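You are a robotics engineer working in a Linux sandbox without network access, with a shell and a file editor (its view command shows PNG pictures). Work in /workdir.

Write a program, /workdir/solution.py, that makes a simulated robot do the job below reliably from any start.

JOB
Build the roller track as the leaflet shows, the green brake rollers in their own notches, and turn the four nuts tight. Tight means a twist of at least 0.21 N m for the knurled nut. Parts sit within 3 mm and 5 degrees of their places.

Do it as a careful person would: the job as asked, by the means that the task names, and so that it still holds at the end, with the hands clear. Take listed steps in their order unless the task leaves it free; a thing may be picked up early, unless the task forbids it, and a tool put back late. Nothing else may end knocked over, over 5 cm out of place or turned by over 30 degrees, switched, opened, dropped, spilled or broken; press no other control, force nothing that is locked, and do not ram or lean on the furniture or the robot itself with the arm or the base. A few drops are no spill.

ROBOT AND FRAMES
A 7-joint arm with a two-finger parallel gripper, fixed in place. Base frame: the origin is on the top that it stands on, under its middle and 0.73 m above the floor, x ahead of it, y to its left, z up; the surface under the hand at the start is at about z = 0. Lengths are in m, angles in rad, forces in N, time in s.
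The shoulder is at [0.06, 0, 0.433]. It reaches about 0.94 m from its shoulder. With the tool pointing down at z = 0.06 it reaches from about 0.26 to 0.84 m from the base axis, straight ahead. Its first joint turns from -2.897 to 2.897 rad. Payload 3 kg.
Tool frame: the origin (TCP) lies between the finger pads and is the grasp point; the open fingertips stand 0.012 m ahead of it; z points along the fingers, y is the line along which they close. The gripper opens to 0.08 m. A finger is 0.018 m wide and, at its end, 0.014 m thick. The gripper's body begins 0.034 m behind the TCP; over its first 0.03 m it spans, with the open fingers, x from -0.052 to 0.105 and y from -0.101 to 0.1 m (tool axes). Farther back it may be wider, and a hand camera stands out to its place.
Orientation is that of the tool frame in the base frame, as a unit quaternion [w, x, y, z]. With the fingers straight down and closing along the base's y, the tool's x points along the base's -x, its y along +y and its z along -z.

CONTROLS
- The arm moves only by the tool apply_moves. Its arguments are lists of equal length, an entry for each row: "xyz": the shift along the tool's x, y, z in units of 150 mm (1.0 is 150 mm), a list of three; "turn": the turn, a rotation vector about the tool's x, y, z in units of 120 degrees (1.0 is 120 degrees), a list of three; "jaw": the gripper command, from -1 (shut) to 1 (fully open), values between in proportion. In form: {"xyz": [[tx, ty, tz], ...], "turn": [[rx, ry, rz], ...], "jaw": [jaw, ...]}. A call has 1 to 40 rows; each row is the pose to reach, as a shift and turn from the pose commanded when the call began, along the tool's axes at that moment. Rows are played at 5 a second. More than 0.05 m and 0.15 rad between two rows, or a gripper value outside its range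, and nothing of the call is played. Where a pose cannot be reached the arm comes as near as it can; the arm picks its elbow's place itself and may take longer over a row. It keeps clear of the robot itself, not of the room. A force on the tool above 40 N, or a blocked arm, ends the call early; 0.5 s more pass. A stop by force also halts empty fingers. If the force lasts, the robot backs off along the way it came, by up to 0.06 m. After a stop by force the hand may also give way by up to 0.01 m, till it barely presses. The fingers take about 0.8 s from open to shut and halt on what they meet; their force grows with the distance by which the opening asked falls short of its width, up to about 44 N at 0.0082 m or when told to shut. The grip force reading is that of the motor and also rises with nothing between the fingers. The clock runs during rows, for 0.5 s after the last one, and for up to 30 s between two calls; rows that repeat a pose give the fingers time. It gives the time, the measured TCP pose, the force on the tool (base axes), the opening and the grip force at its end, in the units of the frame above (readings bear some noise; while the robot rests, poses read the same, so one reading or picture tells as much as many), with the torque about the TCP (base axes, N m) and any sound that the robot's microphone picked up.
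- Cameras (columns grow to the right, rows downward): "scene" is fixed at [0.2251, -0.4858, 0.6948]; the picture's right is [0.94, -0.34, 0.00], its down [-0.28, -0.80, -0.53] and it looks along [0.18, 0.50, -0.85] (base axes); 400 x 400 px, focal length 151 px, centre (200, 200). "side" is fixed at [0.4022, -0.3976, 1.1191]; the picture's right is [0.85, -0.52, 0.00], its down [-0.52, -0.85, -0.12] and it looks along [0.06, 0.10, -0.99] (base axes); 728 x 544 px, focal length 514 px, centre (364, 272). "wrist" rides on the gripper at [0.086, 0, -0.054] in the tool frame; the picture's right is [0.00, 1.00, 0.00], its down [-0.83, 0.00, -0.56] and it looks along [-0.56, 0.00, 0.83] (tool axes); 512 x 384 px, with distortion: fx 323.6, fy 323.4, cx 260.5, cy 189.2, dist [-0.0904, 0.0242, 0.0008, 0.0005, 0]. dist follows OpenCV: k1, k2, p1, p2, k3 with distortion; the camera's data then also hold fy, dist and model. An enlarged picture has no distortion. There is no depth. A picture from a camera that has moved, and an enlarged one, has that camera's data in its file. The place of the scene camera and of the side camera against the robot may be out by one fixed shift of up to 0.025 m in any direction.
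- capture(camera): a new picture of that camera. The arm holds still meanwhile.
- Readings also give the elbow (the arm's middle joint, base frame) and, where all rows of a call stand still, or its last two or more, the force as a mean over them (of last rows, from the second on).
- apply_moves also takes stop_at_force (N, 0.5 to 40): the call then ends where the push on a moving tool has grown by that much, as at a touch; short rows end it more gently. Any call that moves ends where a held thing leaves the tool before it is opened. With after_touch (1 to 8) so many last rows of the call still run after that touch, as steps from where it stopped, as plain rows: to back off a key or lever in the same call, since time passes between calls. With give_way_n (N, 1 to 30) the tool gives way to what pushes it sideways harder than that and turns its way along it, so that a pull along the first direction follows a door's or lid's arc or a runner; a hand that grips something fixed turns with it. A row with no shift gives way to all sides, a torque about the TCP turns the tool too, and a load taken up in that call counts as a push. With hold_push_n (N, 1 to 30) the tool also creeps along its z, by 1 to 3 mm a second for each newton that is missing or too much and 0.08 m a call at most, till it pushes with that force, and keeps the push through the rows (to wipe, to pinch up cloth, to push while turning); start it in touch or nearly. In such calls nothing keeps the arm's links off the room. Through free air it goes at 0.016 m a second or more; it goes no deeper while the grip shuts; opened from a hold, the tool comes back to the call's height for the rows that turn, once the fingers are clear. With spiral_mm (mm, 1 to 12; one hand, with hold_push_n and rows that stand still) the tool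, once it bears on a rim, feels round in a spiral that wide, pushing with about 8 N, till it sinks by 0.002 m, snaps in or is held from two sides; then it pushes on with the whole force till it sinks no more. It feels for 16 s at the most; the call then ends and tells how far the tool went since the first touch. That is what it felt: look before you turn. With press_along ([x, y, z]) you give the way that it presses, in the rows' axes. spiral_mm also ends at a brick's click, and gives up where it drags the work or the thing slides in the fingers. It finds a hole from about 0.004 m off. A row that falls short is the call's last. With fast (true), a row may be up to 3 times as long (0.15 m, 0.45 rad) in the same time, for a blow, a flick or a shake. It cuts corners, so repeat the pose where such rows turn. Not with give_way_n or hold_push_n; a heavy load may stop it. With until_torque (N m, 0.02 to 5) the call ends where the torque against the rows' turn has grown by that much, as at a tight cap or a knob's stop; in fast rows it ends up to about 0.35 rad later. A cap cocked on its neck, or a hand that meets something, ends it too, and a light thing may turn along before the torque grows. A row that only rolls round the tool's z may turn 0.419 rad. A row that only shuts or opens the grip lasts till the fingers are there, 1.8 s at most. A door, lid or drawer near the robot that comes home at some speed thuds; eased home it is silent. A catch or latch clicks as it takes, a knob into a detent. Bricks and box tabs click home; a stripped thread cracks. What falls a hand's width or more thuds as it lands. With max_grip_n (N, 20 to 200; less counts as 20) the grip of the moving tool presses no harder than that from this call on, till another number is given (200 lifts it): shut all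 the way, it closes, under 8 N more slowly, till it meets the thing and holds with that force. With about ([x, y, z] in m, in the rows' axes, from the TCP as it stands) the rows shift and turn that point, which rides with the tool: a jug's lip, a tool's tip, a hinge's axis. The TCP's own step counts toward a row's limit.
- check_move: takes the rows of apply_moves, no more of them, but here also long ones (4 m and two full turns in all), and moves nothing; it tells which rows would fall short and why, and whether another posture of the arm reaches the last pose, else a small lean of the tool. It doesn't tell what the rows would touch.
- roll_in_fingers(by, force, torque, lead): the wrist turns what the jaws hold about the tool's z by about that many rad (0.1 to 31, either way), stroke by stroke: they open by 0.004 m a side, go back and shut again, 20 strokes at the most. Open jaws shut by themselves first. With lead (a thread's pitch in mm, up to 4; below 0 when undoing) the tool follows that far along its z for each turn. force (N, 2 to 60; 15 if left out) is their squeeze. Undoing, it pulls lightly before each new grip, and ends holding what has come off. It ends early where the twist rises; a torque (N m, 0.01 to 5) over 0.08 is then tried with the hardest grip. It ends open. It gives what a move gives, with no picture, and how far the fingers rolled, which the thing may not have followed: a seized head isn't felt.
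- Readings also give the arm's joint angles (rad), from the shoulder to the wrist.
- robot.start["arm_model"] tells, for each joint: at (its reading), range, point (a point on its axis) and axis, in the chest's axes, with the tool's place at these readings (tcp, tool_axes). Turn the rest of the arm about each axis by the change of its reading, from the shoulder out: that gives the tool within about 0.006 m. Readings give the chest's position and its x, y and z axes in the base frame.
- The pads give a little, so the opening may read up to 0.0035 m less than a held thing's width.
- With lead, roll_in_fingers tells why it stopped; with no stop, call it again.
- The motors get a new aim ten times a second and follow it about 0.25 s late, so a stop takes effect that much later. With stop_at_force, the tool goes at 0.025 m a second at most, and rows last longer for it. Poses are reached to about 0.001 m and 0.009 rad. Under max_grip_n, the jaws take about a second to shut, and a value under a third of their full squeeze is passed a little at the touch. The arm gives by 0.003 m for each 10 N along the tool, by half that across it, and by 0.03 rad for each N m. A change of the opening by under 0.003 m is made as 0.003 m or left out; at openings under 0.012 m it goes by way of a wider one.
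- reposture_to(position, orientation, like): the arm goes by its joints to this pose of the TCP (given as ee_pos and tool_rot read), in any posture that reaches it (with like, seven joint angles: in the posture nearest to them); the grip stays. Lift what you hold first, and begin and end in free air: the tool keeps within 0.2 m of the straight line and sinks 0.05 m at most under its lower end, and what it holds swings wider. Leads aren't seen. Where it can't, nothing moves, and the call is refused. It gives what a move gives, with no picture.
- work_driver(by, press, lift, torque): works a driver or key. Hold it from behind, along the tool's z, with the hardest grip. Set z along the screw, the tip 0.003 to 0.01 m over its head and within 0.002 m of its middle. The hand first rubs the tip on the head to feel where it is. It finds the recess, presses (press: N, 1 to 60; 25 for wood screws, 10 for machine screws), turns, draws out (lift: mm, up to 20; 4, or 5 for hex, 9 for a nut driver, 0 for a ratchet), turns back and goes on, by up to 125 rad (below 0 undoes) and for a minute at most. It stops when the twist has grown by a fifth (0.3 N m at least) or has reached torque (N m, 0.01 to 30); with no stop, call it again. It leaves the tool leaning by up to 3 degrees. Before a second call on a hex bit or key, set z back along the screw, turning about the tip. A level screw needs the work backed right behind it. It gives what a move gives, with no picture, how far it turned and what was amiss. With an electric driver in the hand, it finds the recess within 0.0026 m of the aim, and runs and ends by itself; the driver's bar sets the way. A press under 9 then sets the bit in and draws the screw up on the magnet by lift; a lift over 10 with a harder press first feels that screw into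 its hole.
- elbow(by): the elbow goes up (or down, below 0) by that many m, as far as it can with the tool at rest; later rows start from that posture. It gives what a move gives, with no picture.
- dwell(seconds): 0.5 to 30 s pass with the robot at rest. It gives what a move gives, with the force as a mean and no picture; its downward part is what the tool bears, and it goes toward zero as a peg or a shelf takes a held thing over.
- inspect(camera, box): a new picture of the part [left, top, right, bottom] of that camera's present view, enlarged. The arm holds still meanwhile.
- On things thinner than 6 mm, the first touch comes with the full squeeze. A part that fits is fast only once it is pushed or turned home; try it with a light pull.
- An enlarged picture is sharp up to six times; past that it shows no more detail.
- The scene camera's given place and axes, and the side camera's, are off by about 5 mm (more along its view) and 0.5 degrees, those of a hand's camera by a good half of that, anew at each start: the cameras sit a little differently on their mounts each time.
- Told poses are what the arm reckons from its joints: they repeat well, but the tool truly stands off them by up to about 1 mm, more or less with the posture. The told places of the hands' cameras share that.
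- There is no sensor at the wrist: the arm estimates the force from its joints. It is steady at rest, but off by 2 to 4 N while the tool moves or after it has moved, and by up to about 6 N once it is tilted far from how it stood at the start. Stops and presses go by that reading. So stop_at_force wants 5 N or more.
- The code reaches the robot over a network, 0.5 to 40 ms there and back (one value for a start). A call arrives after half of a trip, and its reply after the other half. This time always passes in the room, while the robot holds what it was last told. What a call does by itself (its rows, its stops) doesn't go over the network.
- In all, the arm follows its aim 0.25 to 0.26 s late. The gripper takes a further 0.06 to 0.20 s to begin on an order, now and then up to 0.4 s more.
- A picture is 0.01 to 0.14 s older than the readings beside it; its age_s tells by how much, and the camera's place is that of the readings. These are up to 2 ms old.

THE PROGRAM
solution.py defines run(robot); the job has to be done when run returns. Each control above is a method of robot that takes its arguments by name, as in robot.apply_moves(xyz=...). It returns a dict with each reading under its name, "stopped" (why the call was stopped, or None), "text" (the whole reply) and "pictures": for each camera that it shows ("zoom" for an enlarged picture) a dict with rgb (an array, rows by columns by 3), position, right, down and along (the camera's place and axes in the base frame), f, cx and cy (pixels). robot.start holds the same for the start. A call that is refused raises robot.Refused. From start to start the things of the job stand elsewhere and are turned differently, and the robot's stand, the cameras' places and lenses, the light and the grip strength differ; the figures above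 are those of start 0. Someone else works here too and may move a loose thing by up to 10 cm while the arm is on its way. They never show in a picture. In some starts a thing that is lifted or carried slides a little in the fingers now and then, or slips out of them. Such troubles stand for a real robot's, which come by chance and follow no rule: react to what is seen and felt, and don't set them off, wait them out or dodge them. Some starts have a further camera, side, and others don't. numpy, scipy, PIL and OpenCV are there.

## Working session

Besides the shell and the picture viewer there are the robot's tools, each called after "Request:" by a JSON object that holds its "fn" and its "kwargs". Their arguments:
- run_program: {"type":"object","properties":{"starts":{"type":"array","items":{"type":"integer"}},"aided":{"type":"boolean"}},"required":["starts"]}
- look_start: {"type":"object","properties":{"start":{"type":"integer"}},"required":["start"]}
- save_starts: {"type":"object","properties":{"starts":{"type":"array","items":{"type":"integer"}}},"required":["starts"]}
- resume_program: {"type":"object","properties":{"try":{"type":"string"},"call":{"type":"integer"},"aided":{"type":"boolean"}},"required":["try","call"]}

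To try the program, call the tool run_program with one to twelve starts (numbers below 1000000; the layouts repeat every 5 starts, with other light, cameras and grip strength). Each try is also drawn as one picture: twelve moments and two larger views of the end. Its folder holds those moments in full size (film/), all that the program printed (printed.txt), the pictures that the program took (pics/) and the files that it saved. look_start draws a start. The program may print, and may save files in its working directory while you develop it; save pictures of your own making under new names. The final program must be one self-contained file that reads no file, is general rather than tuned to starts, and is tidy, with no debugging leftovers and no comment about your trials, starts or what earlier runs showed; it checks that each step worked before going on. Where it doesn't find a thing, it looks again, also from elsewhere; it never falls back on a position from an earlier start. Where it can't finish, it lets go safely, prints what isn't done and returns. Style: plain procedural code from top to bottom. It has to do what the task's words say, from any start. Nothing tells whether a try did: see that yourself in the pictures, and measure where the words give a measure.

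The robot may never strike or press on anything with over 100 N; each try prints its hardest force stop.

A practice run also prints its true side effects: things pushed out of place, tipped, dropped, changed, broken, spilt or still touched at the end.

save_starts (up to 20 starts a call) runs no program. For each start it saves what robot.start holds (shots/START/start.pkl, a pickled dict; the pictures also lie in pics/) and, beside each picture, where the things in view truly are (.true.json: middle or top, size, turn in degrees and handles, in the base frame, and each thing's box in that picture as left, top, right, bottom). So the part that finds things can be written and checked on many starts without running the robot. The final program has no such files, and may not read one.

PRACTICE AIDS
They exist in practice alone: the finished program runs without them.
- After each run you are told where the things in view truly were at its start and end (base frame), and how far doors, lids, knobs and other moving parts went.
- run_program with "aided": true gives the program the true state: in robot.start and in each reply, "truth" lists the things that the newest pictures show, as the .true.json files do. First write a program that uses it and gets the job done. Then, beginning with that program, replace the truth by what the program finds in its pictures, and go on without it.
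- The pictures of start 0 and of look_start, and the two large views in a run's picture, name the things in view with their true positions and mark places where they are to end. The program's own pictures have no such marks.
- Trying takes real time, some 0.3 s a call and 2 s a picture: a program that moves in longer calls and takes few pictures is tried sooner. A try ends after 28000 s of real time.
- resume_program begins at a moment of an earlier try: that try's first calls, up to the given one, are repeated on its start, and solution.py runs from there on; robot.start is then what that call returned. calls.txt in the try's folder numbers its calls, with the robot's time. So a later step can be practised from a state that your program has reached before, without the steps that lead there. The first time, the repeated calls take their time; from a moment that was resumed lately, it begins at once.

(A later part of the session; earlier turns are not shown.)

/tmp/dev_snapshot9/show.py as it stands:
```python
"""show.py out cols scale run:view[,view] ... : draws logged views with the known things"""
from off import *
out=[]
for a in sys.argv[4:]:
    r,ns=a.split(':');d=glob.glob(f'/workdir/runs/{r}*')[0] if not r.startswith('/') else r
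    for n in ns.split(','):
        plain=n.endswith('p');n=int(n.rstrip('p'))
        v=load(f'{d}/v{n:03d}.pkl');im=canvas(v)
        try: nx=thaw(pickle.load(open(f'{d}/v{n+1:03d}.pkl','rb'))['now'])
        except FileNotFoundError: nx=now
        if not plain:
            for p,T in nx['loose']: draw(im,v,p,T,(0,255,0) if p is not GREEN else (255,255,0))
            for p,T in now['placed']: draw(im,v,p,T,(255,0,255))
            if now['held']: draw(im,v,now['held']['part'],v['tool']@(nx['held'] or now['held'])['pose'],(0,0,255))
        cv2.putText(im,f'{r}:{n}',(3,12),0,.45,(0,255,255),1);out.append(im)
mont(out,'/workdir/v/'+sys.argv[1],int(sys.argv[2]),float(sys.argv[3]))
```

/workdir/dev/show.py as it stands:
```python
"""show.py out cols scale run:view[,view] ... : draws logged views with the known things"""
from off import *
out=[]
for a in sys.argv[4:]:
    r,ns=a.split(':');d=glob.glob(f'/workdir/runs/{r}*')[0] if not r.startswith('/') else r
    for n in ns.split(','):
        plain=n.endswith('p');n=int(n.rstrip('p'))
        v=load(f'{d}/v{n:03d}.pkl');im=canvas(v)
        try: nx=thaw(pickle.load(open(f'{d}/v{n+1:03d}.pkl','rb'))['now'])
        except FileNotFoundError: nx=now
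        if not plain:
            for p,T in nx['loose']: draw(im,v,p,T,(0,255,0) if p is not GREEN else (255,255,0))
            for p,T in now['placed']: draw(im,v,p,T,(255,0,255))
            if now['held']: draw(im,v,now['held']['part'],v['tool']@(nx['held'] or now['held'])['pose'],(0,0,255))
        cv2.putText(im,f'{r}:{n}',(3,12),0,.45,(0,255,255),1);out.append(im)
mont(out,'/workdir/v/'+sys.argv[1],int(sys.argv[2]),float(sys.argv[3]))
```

Request:
{"fn": "run_program", "kwargs": {"starts": [37,38,39,40,41,42,43,44,45,46]}}

```text
start 37: the program ran to its end; ended at 1494 s after 770 calls; force stops 0; side effects: none; picture: runs/050_start37/film.png
truly, at the start (base frame, m): steel roller middle [0.213, -0.208, 0.026], turned 0.0 degrees; steel roller middle [0.783, -0.208, 0.026], turned 0.0 degrees; steel roller middle [0.121, -0.208, 0.026], turned 0.0 degrees; green brake roller middle [0.829, -0.208, 0.026], turned 0.0 degrees; steel roller middle [0.737, -0.208, 0.026], turned 0.0 degrees; steel roller middle [0.075, -0.208, 0.026], turned 0.0 degrees; green brake roller middle [0.875, -0.208, 0.026], turned 0.0 degrees; steel roller middle [0.167, -0.208, 0.026], turned 0.0 degrees; end stop middle [-0.045, -0.25, 0.038], turned 0.0 degrees; guide rail middle [0.256, -0.392, 0.009], turned 13.0 degrees; guide rail middle [0.726, -0.342, 0.009], turned -2.0 degrees; knurled nut middle [0.018, -0.32, 0.009], turned -85.0 degrees; knurled nut middle [0.015, -0.374, 0.009], turned -110.0 degrees; knurled nut middle [0.015, -0.255, 0.009], turned -73.0 degrees; knurled nut middle [0.011, -0.156, 0.009], turned -111.0 degrees; track leaflet middle [0.572, 0.057, 0.133], turned -5.0 degrees
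truly, at the end (base frame, m): steel roller middle [0.483, -0.205, 0.036], turned 0.0 degrees; steel roller middle [0.525, -0.205, 0.037], turned 0.0 degrees; steel roller middle [0.357, -0.205, 0.036], turned 0.0 degrees; green brake roller middle [0.567, -0.207, 0.036], turned 0.0 degrees; steel roller middle [0.61, -0.206, 0.036], turned 0.0 degrees; steel roller middle [0.316, -0.205, 0.036], turned 0.0 degrees; green brake roller middle [0.441, -0.206, 0.036], turned 0.0 degrees; steel roller middle [0.399, -0.204, 0.036], turned 0.0 degrees; end stop middle [0.639, -0.205, 0.048], turned 0.0 degrees; guide rail middle [0.475, -0.287, 0.054], turned 0.0 degrees; guide rail middle [0.475, -0.125, 0.054], turned 0.0 degrees; knurled nut middle [0.289, -0.124, 0.071], turned -91.0 degrees; knurled nut middle [0.289, -0.286, 0.071], turned -114.0 degrees; knurled nut middle [0.661, -0.286, 0.071], turned -70.0 degrees; knurled nut middle [0.661, -0.124, 0.071], turned 178.0 degrees; track leaflet middle [0.572, 0.057, 0.133], turned -5.0 degrees
298 DROP rail [0.6786, -0.3008, 0.1123]
298 insert [0.0, 81.0, 54.0, 0.0, 0.0, 0.0]) -> False
307 search rail, [679.1, -300.9, 103.8, -1.6, 0.1, -0 -> ([724.7, -341.7, 10.4, -2.1, -
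639 set_down  -> [261.2, -390.3, 8.7, 13.5, 0.1
648 search nut, [261.2, -390.3, 8.7, 13.5, 0.1, -0.1] -> ([261.8, -389.6, 8.8, 39.1, -2
The track is built and its nuts are tight.
clock 1494.2 calls 770 views 84 real 1704 j5 (1.784, 234)

start 38: the program ran to its end; ended at 1373 s after 728 calls; force stops 0; side effects: none; picture: runs/050_start38/film.png
truly, at the start (base frame, m): steel roller middle [0.213, -0.208, 0.026], turned 0.0 degrees; steel roller middle [0.783, -0.208, 0.026], turned 0.0 degrees; steel roller middle [0.121, -0.208, 0.026], turned 0.0 degrees; green brake roller middle [0.829, -0.208, 0.026], turned 0.0 degrees; steel roller middle [0.737, -0.208, 0.026], turned 0.0 degrees; steel roller middle [0.075, -0.208, 0.026], turned 0.0 degrees; green brake roller middle [0.875, -0.208, 0.026], turned 0.0 degrees; steel roller middle [0.167, -0.208, 0.026], turned 0.0 degrees; end stop middle [-0.045, -0.25, 0.038], turned 0.0 degrees; guide rail middle [0.254, -0.381, 0.009], turned 9.0 degrees; guide rail middle [0.689, -0.389, 0.009], turned 13.0 degrees; knurled nut middle [0.02, -0.406, 0.009], turned -85.0 degrees; knurled nut middle [-0.005, -0.29, 0.009], turned -92.0 degrees; knurled nut middle [0.023, -0.207, 0.009], turned -111.0 degrees; knurled nut middle [0.009, -0.142, 0.009], turned -52.0 degrees
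truly, at the end (base frame, m): steel roller middle [0.483, -0.204, 0.037], turned 0.0 degrees; steel roller middle [0.526, -0.206, 0.036], turned 0.0 degrees; steel roller middle [0.357, -0.207, 0.037], turned 0.0 degrees; green brake roller middle [0.567, -0.205, 0.037], turned 0.0 degrees; steel roller middle [0.609, -0.205, 0.036], turned 0.0 degrees; steel roller middle [0.315, -0.204, 0.036], turned 0.0 degrees; green brake roller middle [0.441, -0.205, 0.036], turned 0.0 degrees; steel roller middle [0.4, -0.204, 0.036], turned 0.0 degrees; end stop middle [0.639, -0.205, 0.048], turned 0.0 degrees; guide rail middle [0.474, -0.286, 0.054], turned 0.0 degrees; guide rail middle [0.474, -0.124, 0.054], turned 0.0 degrees; knurled nut middle [0.289, -0.286, 0.071], turned -84.0 degrees; knurled nut middle [0.289, -0.124, 0.071], turned -50.0 degrees; knurled nut middle [0.661, -0.286, 0.071], turned -130.0 degrees; knurled nut middle [0.661, -0.124, 0.071], turned 33.0 degrees; track leaflet middle [0.399, 0.074, 0.133], turned 8.0 degrees
32 pick steel roller, [736.8, -205.7, 21.5, 89.8,  -> False
40 search steel roller, [736.8, -205.7, 21.5, 89.8,  -> ([737.2, -207.7, 26.2, 90.1, -
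601 set_down  -> [191.9, -390.7, 9.1, 8.9, -0.1
609 search nut, [191.9, -390.7, 9.1, 8.9, -0.1, -0.1] -> ([190.7, -389.6, 8.8, 167.3, -
The track is built and its nuts are tight.
clock 1372.6 calls 728 views 85 real 1572 j5 (1.773, 230)

start 39: the program ran to its end; ended at 786 s after 519 calls; force stops 0; side effects: none; picture: runs/050_start39/film.png
truly, at the start (base frame, m): steel roller middle [0.213, -0.208, 0.026], turned 0.0 degrees; steel roller middle [0.783, -0.208, 0.026], turned 0.0 degrees; steel roller middle [0.121, -0.208, 0.026], turned 0.0 degrees; green brake roller middle [0.829, -0.208, 0.026], turned 0.0 degrees; steel roller middle [0.737, -0.208, 0.026], turned 0.0 degrees; steel roller middle [0.075, -0.208, 0.026], turned 0.0 degrees; green brake roller middle [0.875, -0.208, 0.026], turned 0.0 degrees; steel roller middle [0.167, -0.208, 0.026], turned 0.0 degrees; end stop middle [-0.045, -0.25, 0.038], turned 0.0 degrees; guide rail middle [0.321, -0.403, 0.009], turned 2.0 degrees; guide rail middle [0.726, -0.335, 0.009], turned 4.0 degrees; knurled nut middle [0.011, -0.324, 0.009], turned -121.0 degrees; knurled nut middle [0.101, -0.341, 0.009], turned -99.0 degrees; knurled nut middle [0.024, -0.266, 0.009], turned -79.0 degrees; knurled nut middle [0.008, -0.17, 0.009], turned -89.0 degrees; track leaflet middle [0.53, 0.041, 0.133], turned -9.0 degrees
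truly, at the end (base frame, m): steel roller middle [0.483, -0.204, 0.036], turned 0.0 degrees; steel roller middle [0.525, -0.205, 0.036], turned 0.0 degrees; steel roller middle [0.357, -0.204, 0.037], turned 0.0 degrees; green brake roller middle [0.568, -0.204, 0.036], turned 0.0 degrees; steel roller middle [0.609, -0.205, 0.036], turned 0.0 degrees; steel roller middle [0.315, -0.205, 0.036], turned 0.0 degrees; green brake roller middle [0.442, -0.204, 0.036], turned 0.0 degrees; steel roller middle [0.399, -0.205, 0.036], turned 0.0 degrees; end stop middle [0.639, -0.205, 0.048], turned 0.0 degrees; guide rail middle [0.474, -0.287, 0.054], turned 0.0 degrees; guide rail middle [0.475, -0.124, 0.054], turned 0.0 degrees; knurled nut middle [0.289, -0.286, 0.071], turned -127.0 degrees; knurled nut middle [0.077, -0.328, 0.013], turned -115.0 degrees; knurled nut middle [0.024, -0.266, 0.009], turned -79.0 degrees; knurled nut middle [0.008, -0.17, 0.009], turned -89.0 degrees
323 DROP rail [0.4219, -0.3274, 0.1133]
323 insert [0.0, -81.0, 54.0, 0.0, 0.0, 0.0]) -> False
333 search rail, [421.9, -327.4, 105.2, 0.9, 0.2, -0. -> ([375.3, -363.0, 9.9, 1.4, -0.
343 DROP rail [0.4468, -0.3083, 0.1127]
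343 insert [0.0, -81.0, 54.0, 0.0, 0.0, 0.0]) -> False
352 search rail, [447.1, -308.3, 103.9, 0.3, 0.1, 0.0 -> ([401.6, -341.5, 10.2, 1.2, -0
381 DROP nut [0.1, -0.3404, 0.0482]
383 pick nut, [100.5, -340.5, 8.7, 94.8, 0.0, 0.0], -> False
393 search nut, [100.5, -340.5, 8.7, 94.8, 0.0, 0.0]) -> ([80.5, -328.9, 13.4, 155.3, 8
400 pick nut, [80.5, -328.9, 13.4, 155.3, 85.8, -0. -> False
409 search nut, [80.5, -328.9, 13.4, 155.3, 85.8, -0. -> ([80.3, -328.9, 13.7, 153.0, 8
417 pick nut, [80.3, -328.9, 13.7, 153.0, 85.5, -2. -> False
427 search nut, [80.3, -328.9, 13.7, 153.0, 85.5, -2. -> ([80.6, -329.1, 13.6, 153.2, 8
436 pick nut, [80.6, -329.1, 13.6, 153.2, 86.4, -1. -> False
RuntimeError: too many failures
clock 786.2 calls 519 views 91 real 936 j5 (1.778, 237)

start 40: the program ran to its end; ended at 1080 s after 584 calls; force stops 0; side effects: none; picture: runs/050_start40/film.png
truly, at the start (base frame, m): steel roller middle [0.213, -0.208, 0.026], turned 0.0 degrees; steel roller middle [0.783, -0.208, 0.026], turned 0.0 degrees; steel roller middle [0.121, -0.208, 0.026], turned 0.0 degrees; green brake roller middle [0.829, -0.208, 0.026], turned 0.0 degrees; steel roller middle [0.737, -0.208, 0.026], turned 0.0 degrees; steel roller middle [0.075, -0.208, 0.026], turned 0.0 degrees; green brake roller middle [0.875, -0.208, 0.026], turned 0.0 degrees; steel roller middle [0.167, -0.208, 0.026], turned 0.0 degrees; end stop middle [-0.045, -0.25, 0.038], turned 0.0 degrees; guide rail middle [0.331, -0.405, 0.009], turned 6.0 degrees; guide rail middle [0.637, -0.343, 0.009], turned -1.0 degrees; knurled nut middle [-0.02, -0.379, 0.009], turned -91.0 degrees; knurled nut middle [0.08, -0.354, 0.009], turned -57.0 degrees; knurled nut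 middle [0.024, -0.289, 0.009], turned -117.0 degrees; knurled nut middle [0.006, -0.226, 0.009], turned -89.0 degrees; track leaflet middle [0.439, 0.022, 0.133], turned -1.0 degrees
truly, at the end (base frame, m): steel roller middle [0.484, -0.204, 0.036], turned 0.0 degrees; steel roller middle [0.525, -0.205, 0.036], turned 0.0 degrees; steel roller middle [0.357, -0.204, 0.036], turned 0.0 degrees; green brake roller middle [0.567, -0.205, 0.037], turned 0.0 degrees; steel roller middle [0.61, -0.204, 0.036], turned 0.0 degrees; steel roller middle [0.315, -0.204, 0.036], turned 0.0 degrees; green brake roller middle [0.442, -0.205, 0.036], turned 0.0 degrees; steel roller middle [0.399, -0.205, 0.036], turned 0.0 degrees; end stop middle [0.639, -0.205, 0.048], turned 0.0 degrees; guide rail middle [0.476, -0.286, 0.054], turned 0.0 degrees; guide rail middle [0.474, -0.125, 0.054], turned 0.0 degrees; knurled nut middle [0.315, -0.332, 0.009], turned -80.0 degrees; knurled nut middle [0.289, -0.286, 0.071], turned -61.0 degrees; knurled nut middle [0.289, -0.124, 0.071], turned -95.0 degrees; knurled nut middle [0.006, -0.226, 0.009], turned -89.0 degrees; track leaflet middle [0.439, 0.022, 0.133], turned -1.0 degrees
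66 DROP green roller [0.8267, -0.2096, 0.0617]
68 pick green roller, [829.2, -209.1, 26.5, 90.0,  -> False
77 search green roller, [829.2, -209.1, 26.5, 90.0,  -> ([828.7, -209.7, 26.5, 90.1, -
343 DROP rail [0.331, -0.4047, 0.0491]
345 pick rail, [331.0, -405.1, 9.0, 5.6, -0.0, -0.0 -> False
354 search rail, [331.0, -405.1, 9.0, 5.6, -0.0, -0.0 -> ([329.8, -404.4, 9.8, 5.4, -0.
544 DROP nut [0.3766, -0.3252, 0.1048]
544 insert [186.0, -81.0, 78.0, 0.0, 0.0, 0.0]) -> False
554 search nut, [376.6, -325.1, 97.6, 79.5, 0.1, 0.5] -> ([314.6, -332.6, 8.6, 136.5, -
557 pick nut, [314.6, -332.6, 8.6, 136.5, -2.1, 0.7 -> False
565 search nut, [314.6, -332.6, 8.6, 136.5, -2.1, 0.7 -> ([314.6, -332.6, 8.7, 85.1, -1
568 pick nut, [314.6, -332.6, 8.7, 85.1, -1.0, 2.3] -> False
576 search nut, [314.6, -332.6, 8.7, 85.1, -1.0, 2.3] -> ([314.6, -332.6, 8.7, 87.2, -1
579 pick nut, [314.6, -332.6, 8.7, 87.2, -1.4, 1.4] -> False
RuntimeError: too many failures
clock 1079.7 calls 584 views 96 real 1238 j5 (1.271, 583)

start 41: the program ran to its end; ended at 1592 s after 904 calls; force stops 0; side effects: none; picture: runs/050_start41/film.png
truly, at the start (base frame, m): steel roller middle [0.213, -0.208, 0.026], turned 0.0 degrees; steel roller middle [0.783, -0.208, 0.026], turned 0.0 degrees; steel roller middle [0.121, -0.208, 0.026], turned 0.0 degrees; green brake roller middle [0.829, -0.208, 0.026], turned 0.0 degrees; steel roller middle [0.737, -0.208, 0.026], turned 0.0 degrees; steel roller middle [0.075, -0.208, 0.026], turned 0.0 degrees; green brake roller middle [0.875, -0.208, 0.026], turned 0.0 degrees; steel roller middle [0.167, -0.208, 0.026], turned 0.0 degrees; end stop middle [-0.045, -0.25, 0.038], turned 0.0 degrees; guide rail middle [0.377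, -0.415, 0.009], turned 1.0 degrees; guide rail middle [0.644, -0.357, 0.009], turned 5.0 degrees; knurled nut middle [0.155, -0.348, 0.009], turned -115.0 degrees; knurled nut middle [0.067, -0.37, 0.009], turned -63.0 degrees; knurled nut middle [0.021, -0.286, 0.009], turned -83.0 degrees; knurled nut middle [-0.002, -0.151, 0.009], turned -66.0 degrees; track leaflet middle [0.419, 0.027, 0.133], turned -5.0 degrees
truly, at the end (base frame, m): steel roller middle [0.483, -0.206, 0.036], turned 0.0 degrees; steel roller middle [0.525, -0.204, 0.037], turned 0.0 degrees; steel roller middle [0.357, -0.206, 0.036], turned 0.0 degrees; green brake roller middle [0.567, -0.204, 0.036], turned 0.0 degrees; steel roller middle [0.609, -0.205, 0.036], turned 0.0 degrees; steel roller middle [0.315, -0.205, 0.036], turned 0.0 degrees; green brake roller middle [0.441, -0.205, 0.037], turned 0.0 degrees; steel roller middle [0.399, -0.205, 0.036], turned 0.0 degrees; end stop middle [0.639, -0.206, 0.048], turned 0.0 degrees; guide rail middle [0.475, -0.286, 0.054], turned 0.0 degrees; guide rail middle [0.475, -0.124, 0.054], turned 0.0 degrees; knurled nut middle [0.289, -0.286, 0.071], turned -125.0 degrees; knurled nut middle [0.289, -0.124, 0.071], turned 104.0 degrees; knurled nut middle [0.661, -0.286, 0.071], turned -77.0 degrees; knurled nut middle [0.661, -0.124, 0.071], turned -138.0 degrees; track leaflet middle [0.419, 0.028, 0.133], turned -5.0 degrees
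400 DROP nut [0.255, -0.2045, 0.106]
400 insert [-186.0, 81.0, 78.0, 0.0, 0.0, 0.0]) -> False
410 search nut, [254.9, -204.7, 98.8, 83.4, 0.4, 0.4] -> ([244.6, -222.6, 14.2, 137.0, 
428 set_down  -> [373.2, -415.7, 12.2, 1.1, -39
436 search nut, [373.2, -415.7, 12.2, 1.1, -39.6, 0.4 -> ([371.3, -416.7, 11.9, -153.7,
452 set_down  -> [372.7, -415.1, 9.9, 1.4, -0.2
460 search nut, [372.7, -415.1, 9.9, 1.4, -0.2, -0.2] -> ([373.3, -415.1, 9.2, 93.4, -1
539 DROP nut [0.0206, -0.2855, 0.0481]
541 pick nut, [20.7, -285.9, 8.7, 81.7, 0.0, 0.0],  -> False
551 search nut, [20.7, -285.9, 8.7, 81.7, 0.0, 0.0]) -> ([41.8, -294.1, 14.3, -146.6, 
566 set_down  -> [386.1, -415.0, 14.2, 1.5, 15.
574 search nut, [386.1, -415.0, 14.2, 1.5, 15.7, -0.0 -> ([385.2, -414.5, 11.9, -9.5, 4
592 set_down  -> [379.8, -415.1, 10.3, 1.3, 17.
600 search nut, [379.8, -415.1, 10.3, 1.3, 17.0, 0.2] -> ([377.0, -414.6, 8.5, 132.4, -
730 pick nut, [-2.7, -150.6, 8.7, 60.9, 0.0, 0.0],  -> False
739 search nut, [-2.7, -150.6, 8.7, 60.9, 0.0, 0.0]) -> ([-53.3, -149.0, 9.2, 89.8, 0.
750 pick nut, [-53.3, -149.0, 9.2, 89.8, 0.3, 0.3], -> False
759 search nut, [-53.3, -149.0, 9.2, 89.8, 0.3, 0.3]) -> ([-52.8, -148.4, 8.7, 63.4, -0
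776 set_down  -> [380.2, -414.3, 9.5, 1.5, 5.9,
784 search nut, [380.2, -414.3, 9.5, 1.5, 5.9, -0.1]) -> ([379.4, -413.9, 8.6, 89.8, -1
The track is built and its nuts are tight.
clock 1592.2 calls 904 views 117 real 1826 j5 (2.19, 558)

start 42: the program ran to its end; ended at 1384 s after 722 calls; force stops 0; side effects: none; picture: runs/050_start42/film.png
truly, at the start (base frame, m): steel roller middle [0.213, -0.208, 0.026], turned 0.0 degrees; steel roller middle [0.783, -0.208, 0.026], turned 0.0 degrees; steel roller middle [0.121, -0.208, 0.026], turned 0.0 degrees; green brake roller middle [0.829, -0.208, 0.026], turned 0.0 degrees; steel roller middle [0.737, -0.208, 0.026], turned 0.0 degrees; steel roller middle [0.075, -0.208, 0.026], turned 0.0 degrees; green brake roller middle [0.875, -0.208, 0.026], turned 0.0 degrees; steel roller middle [0.167, -0.208, 0.026], turned 0.0 degrees; end stop middle [-0.045, -0.25, 0.038], turned 0.0 degrees; guide rail middle [0.256, -0.392, 0.009], turned 13.0 degrees; guide rail middle [0.726, -0.342, 0.009], turned -2.0 degrees; knurled nut middle [0.018, -0.32, 0.009], turned -85.0 degrees; knurled nut middle [0.015, -0.374, 0.009], turned -110.0 degrees; knurled nut middle [0.015, -0.255, 0.009], turned -73.0 degrees; knurled nut middle [0.011, -0.156, 0.009], turned -111.0 degrees; track leaflet middle [0.572, 0.057, 0.133], turned -5.0 degrees
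truly, at the end (base frame, m): steel roller middle [0.483, -0.205, 0.037], turned 0.0 degrees; steel roller middle [0.525, -0.204, 0.036], turned 0.0 degrees; steel roller middle [0.357, -0.205, 0.036], turned 0.0 degrees; green brake roller middle [0.567, -0.205, 0.036], turned 0.0 degrees; steel roller middle [0.609, -0.206, 0.036], turned 0.0 degrees; steel roller middle [0.315, -0.205, 0.036], turned 0.0 degrees; green brake roller middle [0.442, -0.205, 0.036], turned 0.0 degrees; steel roller middle [0.399, -0.205, 0.036], turned 0.0 degrees; end stop middle [0.639, -0.205, 0.048], turned 0.0 degrees; guide rail middle [0.475, -0.286, 0.054], turned 0.0 degrees; guide rail middle [0.475, -0.125, 0.054], turned 0.0 degrees; knurled nut middle [0.289, -0.124, 0.071], turned -92.0 degrees; knurled nut middle [0.289, -0.286, 0.071], turned -117.0 degrees; knurled nut middle [0.661, -0.286, 0.071], turned -89.0 degrees; knurled nut middle [0.661, -0.124, 0.071], turned 178.0 degrees; track leaflet middle [0.572, 0.057, 0.133], turned -5.0 degrees
592 set_down  -> [260.4, -391.0, 8.6, 13.5, -0.
601 search nut, [260.4, -391.0, 8.6, 13.5, -0.3, -0.1 -> ([261.0, -390.6, 8.7, 40.5, -1
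The track is built and its nuts are tight.
clock 1383.6 calls 722 views 78 real 1681 j5 (1.775, 212)

start 43: the program ran to its end; ended at 1563 s after 785 calls; force stops 1, the hardest at 40 N; side effects: none; picture: runs/050_start43/film.png
truly, at the start (base frame, m): steel roller middle [0.213, -0.208, 0.026], turned 0.0 degrees; steel roller middle [0.783, -0.208, 0.026], turned 0.0 degrees; steel roller middle [0.121, -0.208, 0.026], turned 0.0 degrees; green brake roller middle [0.829, -0.208, 0.026], turned 0.0 degrees; steel roller middle [0.737, -0.208, 0.026], turned 0.0 degrees; steel roller middle [0.075, -0.208, 0.026], turned 0.0 degrees; green brake roller middle [0.875, -0.208, 0.026], turned 0.0 degrees; steel roller middle [0.167, -0.208, 0.026], turned 0.0 degrees; end stop middle [-0.045, -0.25, 0.038], turned 0.0 degrees; guide rail middle [0.254, -0.381, 0.009], turned 9.0 degrees; guide rail middle [0.689, -0.389, 0.009], turned 13.0 degrees; knurled nut middle [0.02, -0.406, 0.009], turned -85.0 degrees; knurled nut middle [-0.005, -0.29, 0.009], turned -92.0 degrees; knurled nut middle [0.023, -0.207, 0.009], turned -111.0 degrees; knurled nut middle [0.009, -0.142, 0.009], turned -52.0 degrees
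truly, at the end (base frame, m): steel roller middle [0.483, -0.205, 0.036], turned 0.0 degrees; steel roller middle [0.609, -0.205, 0.036], turned 0.0 degrees; steel roller middle [0.358, -0.207, 0.036], turned 0.0 degrees; green brake roller middle [0.568, -0.204, 0.036], turned 0.0 degrees; steel roller middle [0.525, -0.205, 0.036], turned 0.0 degrees; steel roller middle [0.315, -0.205, 0.036], turned 0.0 degrees; green brake roller middle [0.441, -0.205, 0.036], turned 0.0 degrees; steel roller middle [0.399, -0.204, 0.037], turned 0.0 degrees; end stop middle [0.639, -0.204, 0.048], turned 0.0 degrees; guide rail middle [0.474, -0.287, 0.054], turned 0.0 degrees; guide rail middle [0.475, -0.123, 0.054], turned 0.0 degrees; knurled nut middle [0.289, -0.286, 0.071], turned -87.0 degrees; knurled nut middle [0.289, -0.124, 0.071], turned -47.0 degrees; knurled nut middle [0.661, -0.286, 0.071], turned -132.0 degrees; knurled nut middle [0.661, -0.124, 0.071], turned 43.0 degrees; track leaflet middle [0.399, 0.074, 0.133], turned 8.0 degrees
83 DROP steel roller [0.7368, -0.2085, 0.0776]
83 insert [50.0, 0.0, 36.0, 90.0, 0.0, 0.0]) -> False
92 search steel roller, [736.8, -209.0, 73.8, 89.9,  -> ([737.3, -208.2, 26.0, 90.0, -
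528 feel_in nut, 0.0862) -> None
653 set_down  -> [568.6, -416.5, 8.3, 13.0, 0.4
661 search nut, [568.6, -416.5, 8.3, 13.0, 0.4, -0.0] -> ([566.9, -416.7, 8.9, 79.7, -1
The track is built and its nuts are tight.
clock 1562.8 calls 785 views 84 real 1889 j5 (1.792, 253)

start 44: the program ran to its end; ended at 1381 s after 739 calls; force stops 0; side effects: none; picture: runs/050_start44/film.png
truly, at the start (base frame, m): steel roller middle [0.213, -0.208, 0.026], turned 0.0 degrees; steel roller middle [0.783, -0.208, 0.026], turned 0.0 degrees; steel roller middle [0.121, -0.208, 0.026], turned 0.0 degrees; green brake roller middle [0.829, -0.208, 0.026], turned 0.0 degrees; steel roller middle [0.737, -0.208, 0.026], turned 0.0 degrees; steel roller middle [0.075, -0.208, 0.026], turned 0.0 degrees; green brake roller middle [0.875, -0.208, 0.026], turned 0.0 degrees; steel roller middle [0.167, -0.208, 0.026], turned 0.0 degrees; end stop middle [-0.045, -0.25, 0.038], turned 0.0 degrees; guide rail middle [0.321, -0.403, 0.009], turned 2.0 degrees; guide rail middle [0.726, -0.335, 0.009], turned 4.0 degrees; knurled nut middle [0.011, -0.324, 0.009], turned -121.0 degrees; knurled nut middle [0.101, -0.341, 0.009], turned -99.0 degrees; knurled nut middle [0.024, -0.266, 0.009], turned -79.0 degrees; knurled nut middle [0.008, -0.17, 0.009], turned -89.0 degrees; track leaflet middle [0.53, 0.041, 0.133], turned -9.0 degrees
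truly, at the end (base frame, m): steel roller middle [0.483, -0.205, 0.036], turned 0.0 degrees; steel roller middle [0.609, -0.205, 0.037], turned 0.0 degrees; steel roller middle [0.357, -0.206, 0.037], turned 0.0 degrees; green brake roller middle [0.567, -0.205, 0.036], turned 0.0 degrees; steel roller middle [0.526, -0.204, 0.036], turned 0.0 degrees; steel roller middle [0.315, -0.204, 0.036], turned 0.0 degrees; green brake roller middle [0.441, -0.204, 0.036], turned 0.0 degrees; steel roller middle [0.399, -0.204, 0.036], turned 0.0 degrees; end stop middle [0.639, -0.205, 0.048], turned 0.0 degrees; guide rail middle [0.476, -0.286, 0.054], turned 0.0 degrees; guide rail middle [0.474, -0.123, 0.054], turned 0.0 degrees; knurled nut middle [0.289, -0.124, 0.071], turned -128.0 degrees; knurled nut middle [0.289, -0.286, 0.071], turned -96.0 degrees; knurled nut middle [0.661, -0.286, 0.071], turned -37.0 degrees; knurled nut middle [0.661, -0.124, 0.071], turned -174.0 degrees; track leaflet middle [0.53, 0.041, 0.133], turned -9.0 degrees
609 set_down  -> [264.6, -404.1, 8.2, 2.7, 0.2,
618 search nut, [264.6, -404.1, 8.2, 2.7, 0.2, 0.3]) -> ([264.8, -403.7, 8.8, 159.1, -
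The track is built and its nuts are tight.
clock 1381.4 calls 739 views 79 real 1594 j5 (1.791, 231)

start 45: the program ran to its end; ended at 1388 s after 716 calls; force stops 0; side effects: none; picture: runs/050_start45/film.png
truly, at the start (base frame, m): steel roller middle [0.213, -0.208, 0.026], turned 0.0 degrees; steel roller middle [0.783, -0.208, 0.026], turned 0.0 degrees; steel roller middle [0.121, -0.208, 0.026], turned 0.0 degrees; green brake roller middle [0.829, -0.208, 0.026], turned 0.0 degrees; steel roller middle [0.737, -0.208, 0.026], turned 0.0 degrees; steel roller middle [0.075, -0.208, 0.026], turned 0.0 degrees; green brake roller middle [0.875, -0.208, 0.026], turned 0.0 degrees; steel roller middle [0.167, -0.208, 0.026], turned 0.0 degrees; end stop middle [-0.045, -0.25, 0.038], turned 0.0 degrees; guide rail middle [0.331, -0.405, 0.009], turned 6.0 degrees; guide rail middle [0.638, -0.342, 0.009], turned -1.0 degrees; knurled nut middle [-0.02, -0.379, 0.009], turned -91.0 degrees; knurled nut middle [0.08, -0.353, 0.009], turned -57.0 degrees; knurled nut middle [0.024, -0.289, 0.009], turned -117.0 degrees; knurled nut middle [0.006, -0.226, 0.009], turned -89.0 degrees; track leaflet middle [0.439, 0.022, 0.133], turned -1.0 degrees
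truly, at the end (base frame, m): steel roller middle [0.483, -0.205, 0.036], turned 0.0 degrees; steel roller middle [0.61, -0.206, 0.036], turned 0.0 degrees; steel roller middle [0.358, -0.206, 0.036], turned 0.0 degrees; green brake roller middle [0.568, -0.206, 0.036], turned 0.0 degrees; steel roller middle [0.526, -0.206, 0.036], turned 0.0 degrees; steel roller middle [0.316, -0.205, 0.036], turned 0.0 degrees; green brake roller middle [0.442, -0.205, 0.036], turned 0.0 degrees; steel roller middle [0.399, -0.205, 0.036], turned 0.0 degrees; end stop middle [0.639, -0.206, 0.048], turned 0.0 degrees; guide rail middle [0.475, -0.286, 0.054], turned 0.0 degrees; guide rail middle [0.476, -0.124, 0.054], turned 0.0 degrees; knurled nut middle [0.661, -0.286, 0.071], turned -95.0 degrees; knurled nut middle [0.289, -0.286, 0.071], turned -61.0 degrees; knurled nut middle [0.289, -0.124, 0.071], turned -92.0 degrees; knurled nut middle [0.661, -0.124, 0.071], turned -55.0 degrees; track leaflet middle [0.439, 0.022, 0.133], turned -1.0 degrees
475 feel_in nut, 0.0857) -> None
The track is built and its nuts are tight.
clock 1388.0 calls 716 views 73 real 1655 j5 (1.784, 228)

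start 46: the program ran to its end; ended at 1469 s after 775 calls; force stops 0; side effects: none; picture: runs/050_start46/film.png
truly, at the start (base frame, m): steel roller middle [0.213, -0.208, 0.026], turned 0.0 degrees; steel roller middle [0.783, -0.208, 0.026], turned 0.0 degrees; steel roller middle [0.121, -0.208, 0.026], turned 0.0 degrees; green brake roller middle [0.829, -0.208, 0.026], turned 0.0 degrees; steel roller middle [0.737, -0.208, 0.026], turned 0.0 degrees; steel roller middle [0.075, -0.208, 0.026], turned 0.0 degrees; green brake roller middle [0.875, -0.208, 0.026], turned 0.0 degrees; steel roller middle [0.167, -0.208, 0.026], turned 0.0 degrees; end stop middle [-0.045, -0.25, 0.038], turned 0.0 degrees; guide rail middle [0.377, -0.415, 0.009], turned 1.0 degrees; guide rail middle [0.644, -0.357, 0.009], turned 5.0 degrees; knurled nut middle [0.155, -0.348, 0.009], turned -115.0 degrees; knurled nut middle [0.067, -0.37, 0.009], turned -63.0 degrees; knurled nut middle [0.021, -0.286, 0.009], turned -83.0 degrees; knurled nut middle [-0.002, -0.151, 0.009], turned -66.0 degrees; track leaflet middle [0.419, 0.027, 0.133], turned -5.0 degrees
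truly, at the end (base frame, m): steel roller middle [0.525, -0.205, 0.036], turned 0.0 degrees; steel roller middle [0.609, -0.205, 0.036], turned 0.0 degrees; steel roller middle [0.399, -0.206, 0.037], turned 0.0 degrees; green brake roller middle [0.567, -0.204, 0.036], turned 0.0 degrees; steel roller middle [0.316, -0.205, 0.036], turned 0.0 degrees; steel roller middle [0.357, -0.205, 0.036], turned 0.0 degrees; green brake roller middle [0.441, -0.205, 0.036], turned 0.0 degrees; steel roller middle [0.484, -0.206, 0.036], turned 0.0 degrees; end stop middle [0.639, -0.206, 0.048], turned 0.0 degrees; guide rail middle [0.475, -0.287, 0.054], turned 0.0 degrees; guide rail middle [0.474, -0.124, 0.054], turned 0.0 degrees; knurled nut middle [0.289, -0.286, 0.071], turned -117.0 degrees; knurled nut middle [0.289, -0.124, 0.071], turned -65.0 degrees; knurled nut middle [0.661, -0.286, 0.071], turned -68.0 degrees; knurled nut middle [0.661, -0.124, 0.071], turned -160.0 degrees; track leaflet middle [0.419, 0.027, 0.133], turned -5.0 degrees
587 set_down  -> [382.5, -413.9, 8.9, 1.7, 0.3,
595 search nut, [382.5, -413.9, 8.9, 1.7, 0.3, -0.1]) -> ([382.1, -412.9, 10.9, -52.9, 
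615 set_down  -> [369.5, -414.5, 15.4, -179.5, 
623 search nut, [369.5, -414.5, 15.4, -179.5, -81.5,  -> ([369.2, -414.7, 13.7, 0.2, 88
631 DROP nut [0.3874, -0.4137, 0.0493]
633 pick nut, [369.2, -414.7, 13.7, 0.2, 88.5, -0.7 -> False
642 search nut, [369.2, -414.7, 13.7, 0.2, 88.5, -0.7 -> ([351.9, -415.2, 9.8, 126.0, -
The track is built and its nuts are tight.
clock 1469.4 calls 775 views 89 real 1648 j5 (1.859, 243)
```

```bash
cd /workdir; ./lg 050_start40 554 570 200 | grep -v "^.\{0,16\}\. apply.* $" | head -60
```

```text
[ 554 994.2] view 83 wrist
[ 554 994.2] detect_astray ((view81,view82,view83),nut,[314.8,-330.8,13.5,-85.8,82.3,0.6],0.057,0.45)
[ 554 994.2] <- detect_astray ([314.6,-332.6,8.6,136.5,-2.1,0.7])
[ 554 994.2] <- examine ([314.6,-332.6,8.6,136.5,-2.1,0.7],(view81,view82,view83))
[ 554 994.2] <- search ([314.6,-332.6,8.6,136.5,-2.1,0.7],(view81,view82,view83))
[ 554 994.2] pick (,nut,[314.6,-332.6,8.6,136.5,-2.1,0.7],(view81,view82,view83))
[ 555 994.2] handiest [314.6,-332.6,15.6,-86.0,0.0,0.0] 0.04
[ 557 1009.4] view 84 wrist
[ 557 1009.4] fit ((view84),nut,[314.6,-332.6,8.7,136.5,0.0,0.0]) -> ([314.6,-332.6,8.7,136.5,0.0,0.0],0)
[ 557 1009.4] <- pick False
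[ 557 1009.4] search (,nut,[314.6,-332.6,8.6,136.5,-2.1,0.7])
[ 559 1015.5] view 85 wrist
[ 559 1015.5] detect_astray ((view85),nut,[314.6,-332.6,33.0,0.0,0.0,0.0],1.5,0.35)
[ 559 1015.5] <- detect_astray ([314.7,-341.7,23.2,78.8,-2.4,2.5])
[ 559 1015.5] examine (,nut,[314.7,-341.7,23.2,78.8,-2.4,2.5])
[ 561 1018.5] view 86 wrist
[ 562 1020.0] . apply 4 [314.3,-314.1,149.6,89.9,0.3,0.2] w 0.0794 F [0.3,1.2,0.6]
[ 563 1020.0] view 87 wrist
[ 564 1021.4] . apply 4 [256.9,-315.0,148.6,90.5,-0.2,-0.0] w 0.0794 F [0.6,-0.1,0.1]
[ 565 1021.4] view 88 wrist
[ 565 1021.4] detect_astray ((view86,view87,view88),nut,[314.7,-341.7,23.2,78.8,-2.4,2.5],0.057,0.45)
[ 565 1021.4] <- detect_astray ([314.6,-332.6,8.7,85.1,-1.0,2.3])
[ 565 1021.4] <- examine ([314.6,-332.6,8.7,85.1,-1.0,2.3],(view86,view87,view88))
[ 565 1021.4] <- search ([314.6,-332.6,8.7,85.1,-1.0,2.3],(view86,view87,view88))
[ 565 1021.4] pick (,nut,[314.6,-332.6,8.7,85.1,-1.0,2.3],(view86,view87,view88))
[ 566 1021.4] handiest [314.6,-332.6,15.7,-87.4,0.0,0.0] 0.04
[ 568 1038.0] view 89 wrist
[ 568 1038.0] fit ((view89),nut,[314.6,-332.6,8.7,85.1,0.0,0.0]) -> ([314.6,-332.6,8.7,85.1,0.0,0.0],0)
[ 568 1038.0] <- pick False
[ 568 1038.0] search (,nut,[314.6,-332.6,8.7,85.1,-1.0,2.3])
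[ 570 1044.0] view 90 wrist
[ 570 1044.0] detect_astray ((view90),nut,[314.6,-332.6,33.0,0.0,0.0,0.0],1.5,0.35)
[ 570 1044.0] <- detect_astray ([314.7,-341.0,25.2,-90.1,14.2,179.8])
[ 570 1044.0] examine (,nut,[314.7,-341.0,25.2,-90.1,14.2,179.8])
```

```bash
cd /workdir; ./lg 050_start39 393 402 220 | head -60; grep -n "force\|blocked" runs/050_start43/log.txt | grep -v "changed\|stop_at_force\|'force'" | cut -c1-330
```

```text
[ 393 509.7] view 74 wrist
[ 393 509.7] detect_astray ((view72,view73,view74),nut,[79.2,-325.9,13.5,173.9,86.2,7.5],0.057,0.45)
[ 393 509.7] <- detect_astray ([80.5,-328.9,13.4,155.3,85.8,-0.0])
[ 393 509.7] <- examine ([80.5,-328.9,13.4,155.3,85.8,-0.0],(view72,view73,view74))
[ 393 509.7] <- search ([80.5,-328.9,13.4,155.3,85.8,-0.0],(view72,view73,view74))
[ 393 509.7] pick (,nut,[80.5,-328.9,13.4,155.3,85.8,-0.0],(view72,view73,view74))
[ 394 509.7] handiest [80.5,-328.9,21.0,-24.6,-8.6,0.0] 0.035
[ 395 521.6] . apply 18 [75.6,-327.0,55.1,-24.6,-8.1,-0.1] w 0.08 F [0.1,-0.4,-2.3] q [-2.1,0.7,0.6,2.7,0.8,-0.4,-2.0] 
[ 396 521.6] view 75 wrist
[ 396 521.6] fit ((view72,view73,view74,view75),nut,[80.5,-328.9,13.4,155.3,85.8,-0.0]) -> ([80.5,-329.4,13.0,155.5,87.2,0.9],0.8152)
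[ 397 523.1] . apply 1 [75.6,-326.8,55.2,-24.6,-8.1,-0.1] w 0.0355 F [-0.5,-0.6,-2.2]
[ 398 523.8] . apply 1 [76.2,-327.9,51.5,-24.7,-8.6,-0.2] w 0.0355 F [0.0,-0.9,-1.9]
[ 399 525.1] . apply 8 s9 [77.0,-328.7,43.5,-24.7,-8.5,-0.0] w 0.0355 F [0.7,0.0,-2.6] q [-2.1,0.8,0.6,2.7,0.8,-0.4,-2.0] stopped in row 4: TOUCH
[ 400 525.9] . apply 1 [72.5,-325.7,78.1,-24.7,-8.6,-0.2] w 0.0355 F [-0.1,-1.3,-2.8]
[ 400 525.9] <- pick False
[ 401 527.0] . apply 1 [72.3,-325.8,78.0,-24.7,-8.6,-0.2] w 0.08 F [0.5,-0.8,-2.9]
[ 401 527.0] search (,nut,[80.5,-328.9,13.4,155.3,85.8,-0.0])
[ 402 530.9] . apply 17 [80.1,-408.4,221.9,89.8,-0.2,0.0] w 0.08 F [-0.8,-4.1,-2.2] q [-1.8,0.0,0.3,2.7,-0.0,0.4,-3.1] 
```

```bash
cd /workdir; ./lg 050_start39 393 440 220 | grep "TOUCH\|handiest"; ./lg 050_start40 555 557 220; grep -n "stopped" runs/050_start43/log.txt | grep -v "changed\|twist\|left the" | cut -c1-330; cd dev; python3 show.py a.png 3 0.9 050_start40:83,84 050_start39:72,74,75
```

```text
[ 394 509.7] handiest [80.5,-328.9,21.0,-24.6,-8.6,0.0] 0.035
[ 399 525.1] . apply 8 s9 [77.0,-328.7,43.5,-24.7,-8.5,-0.0] w 0.0355 F [0.7,0.0,-2.6] q [-2.1,0.8,0.6,2.7,0.8,-0.4,-2.0] stopped in row 4: TOUCH
[ 410 537.0] handiest [80.3,-328.9,21.3,-25.0,-8.6,0.0] 0.035
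[ 416 551.4] . apply 8 s9 [76.9,-327.3,43.2,-25.3,-8.7,0.3] w 0.035 F [0.4,-1.2,-1.8] q [-2.0,0.7,0.5,2.8,0.4,-0.3,-1.7] stopped in row 4: TOUCH
[ 428 565.0] handiest [80.6,-329.1,21.2,-25.5,-8.6,-0.0] 0.035
[ 435 580.6] . apply 8 s9 [77.7,-327.3,43.5,-25.4,-8.8,-0.1] w 0.0354 F [-0.1,-2.7,-1.5] q [-2.1,0.7,0.5,2.7,0.5,-0.4,-1.8] stopped in row 4: TOUCH
[ 440 586.4] handiest [11.1,-323.7,15.7,65.0,0.0,0.0] 0.04
[ 555 994.2] handiest [314.6,-332.6,15.6,-86.0,0.0,0.0] 0.04
[ 556 1009.4] . apply 27 [314.6,-332.3,50.0,-86.2,0.1,-0.2] w 0.0794 F [0.5,0.5,1.3] q [-0.5,0.7,-0.2,2.4,1.1,0.1,-0.2] 
[ 557 1009.4] view 84 wrist
[ 557 1009.4] fit ((view84),nut,[314.6,-332.6,8.7,136.5,0.0,0.0]) -> ([314.6,-332.6,8.7,136.5,0.0,0.0],0)
[ 557 1009.4] <- pick False
[ 557 1009.4] search (,nut,[314.6,-332.6,8.6,136.5,-2.1,0.7])
```

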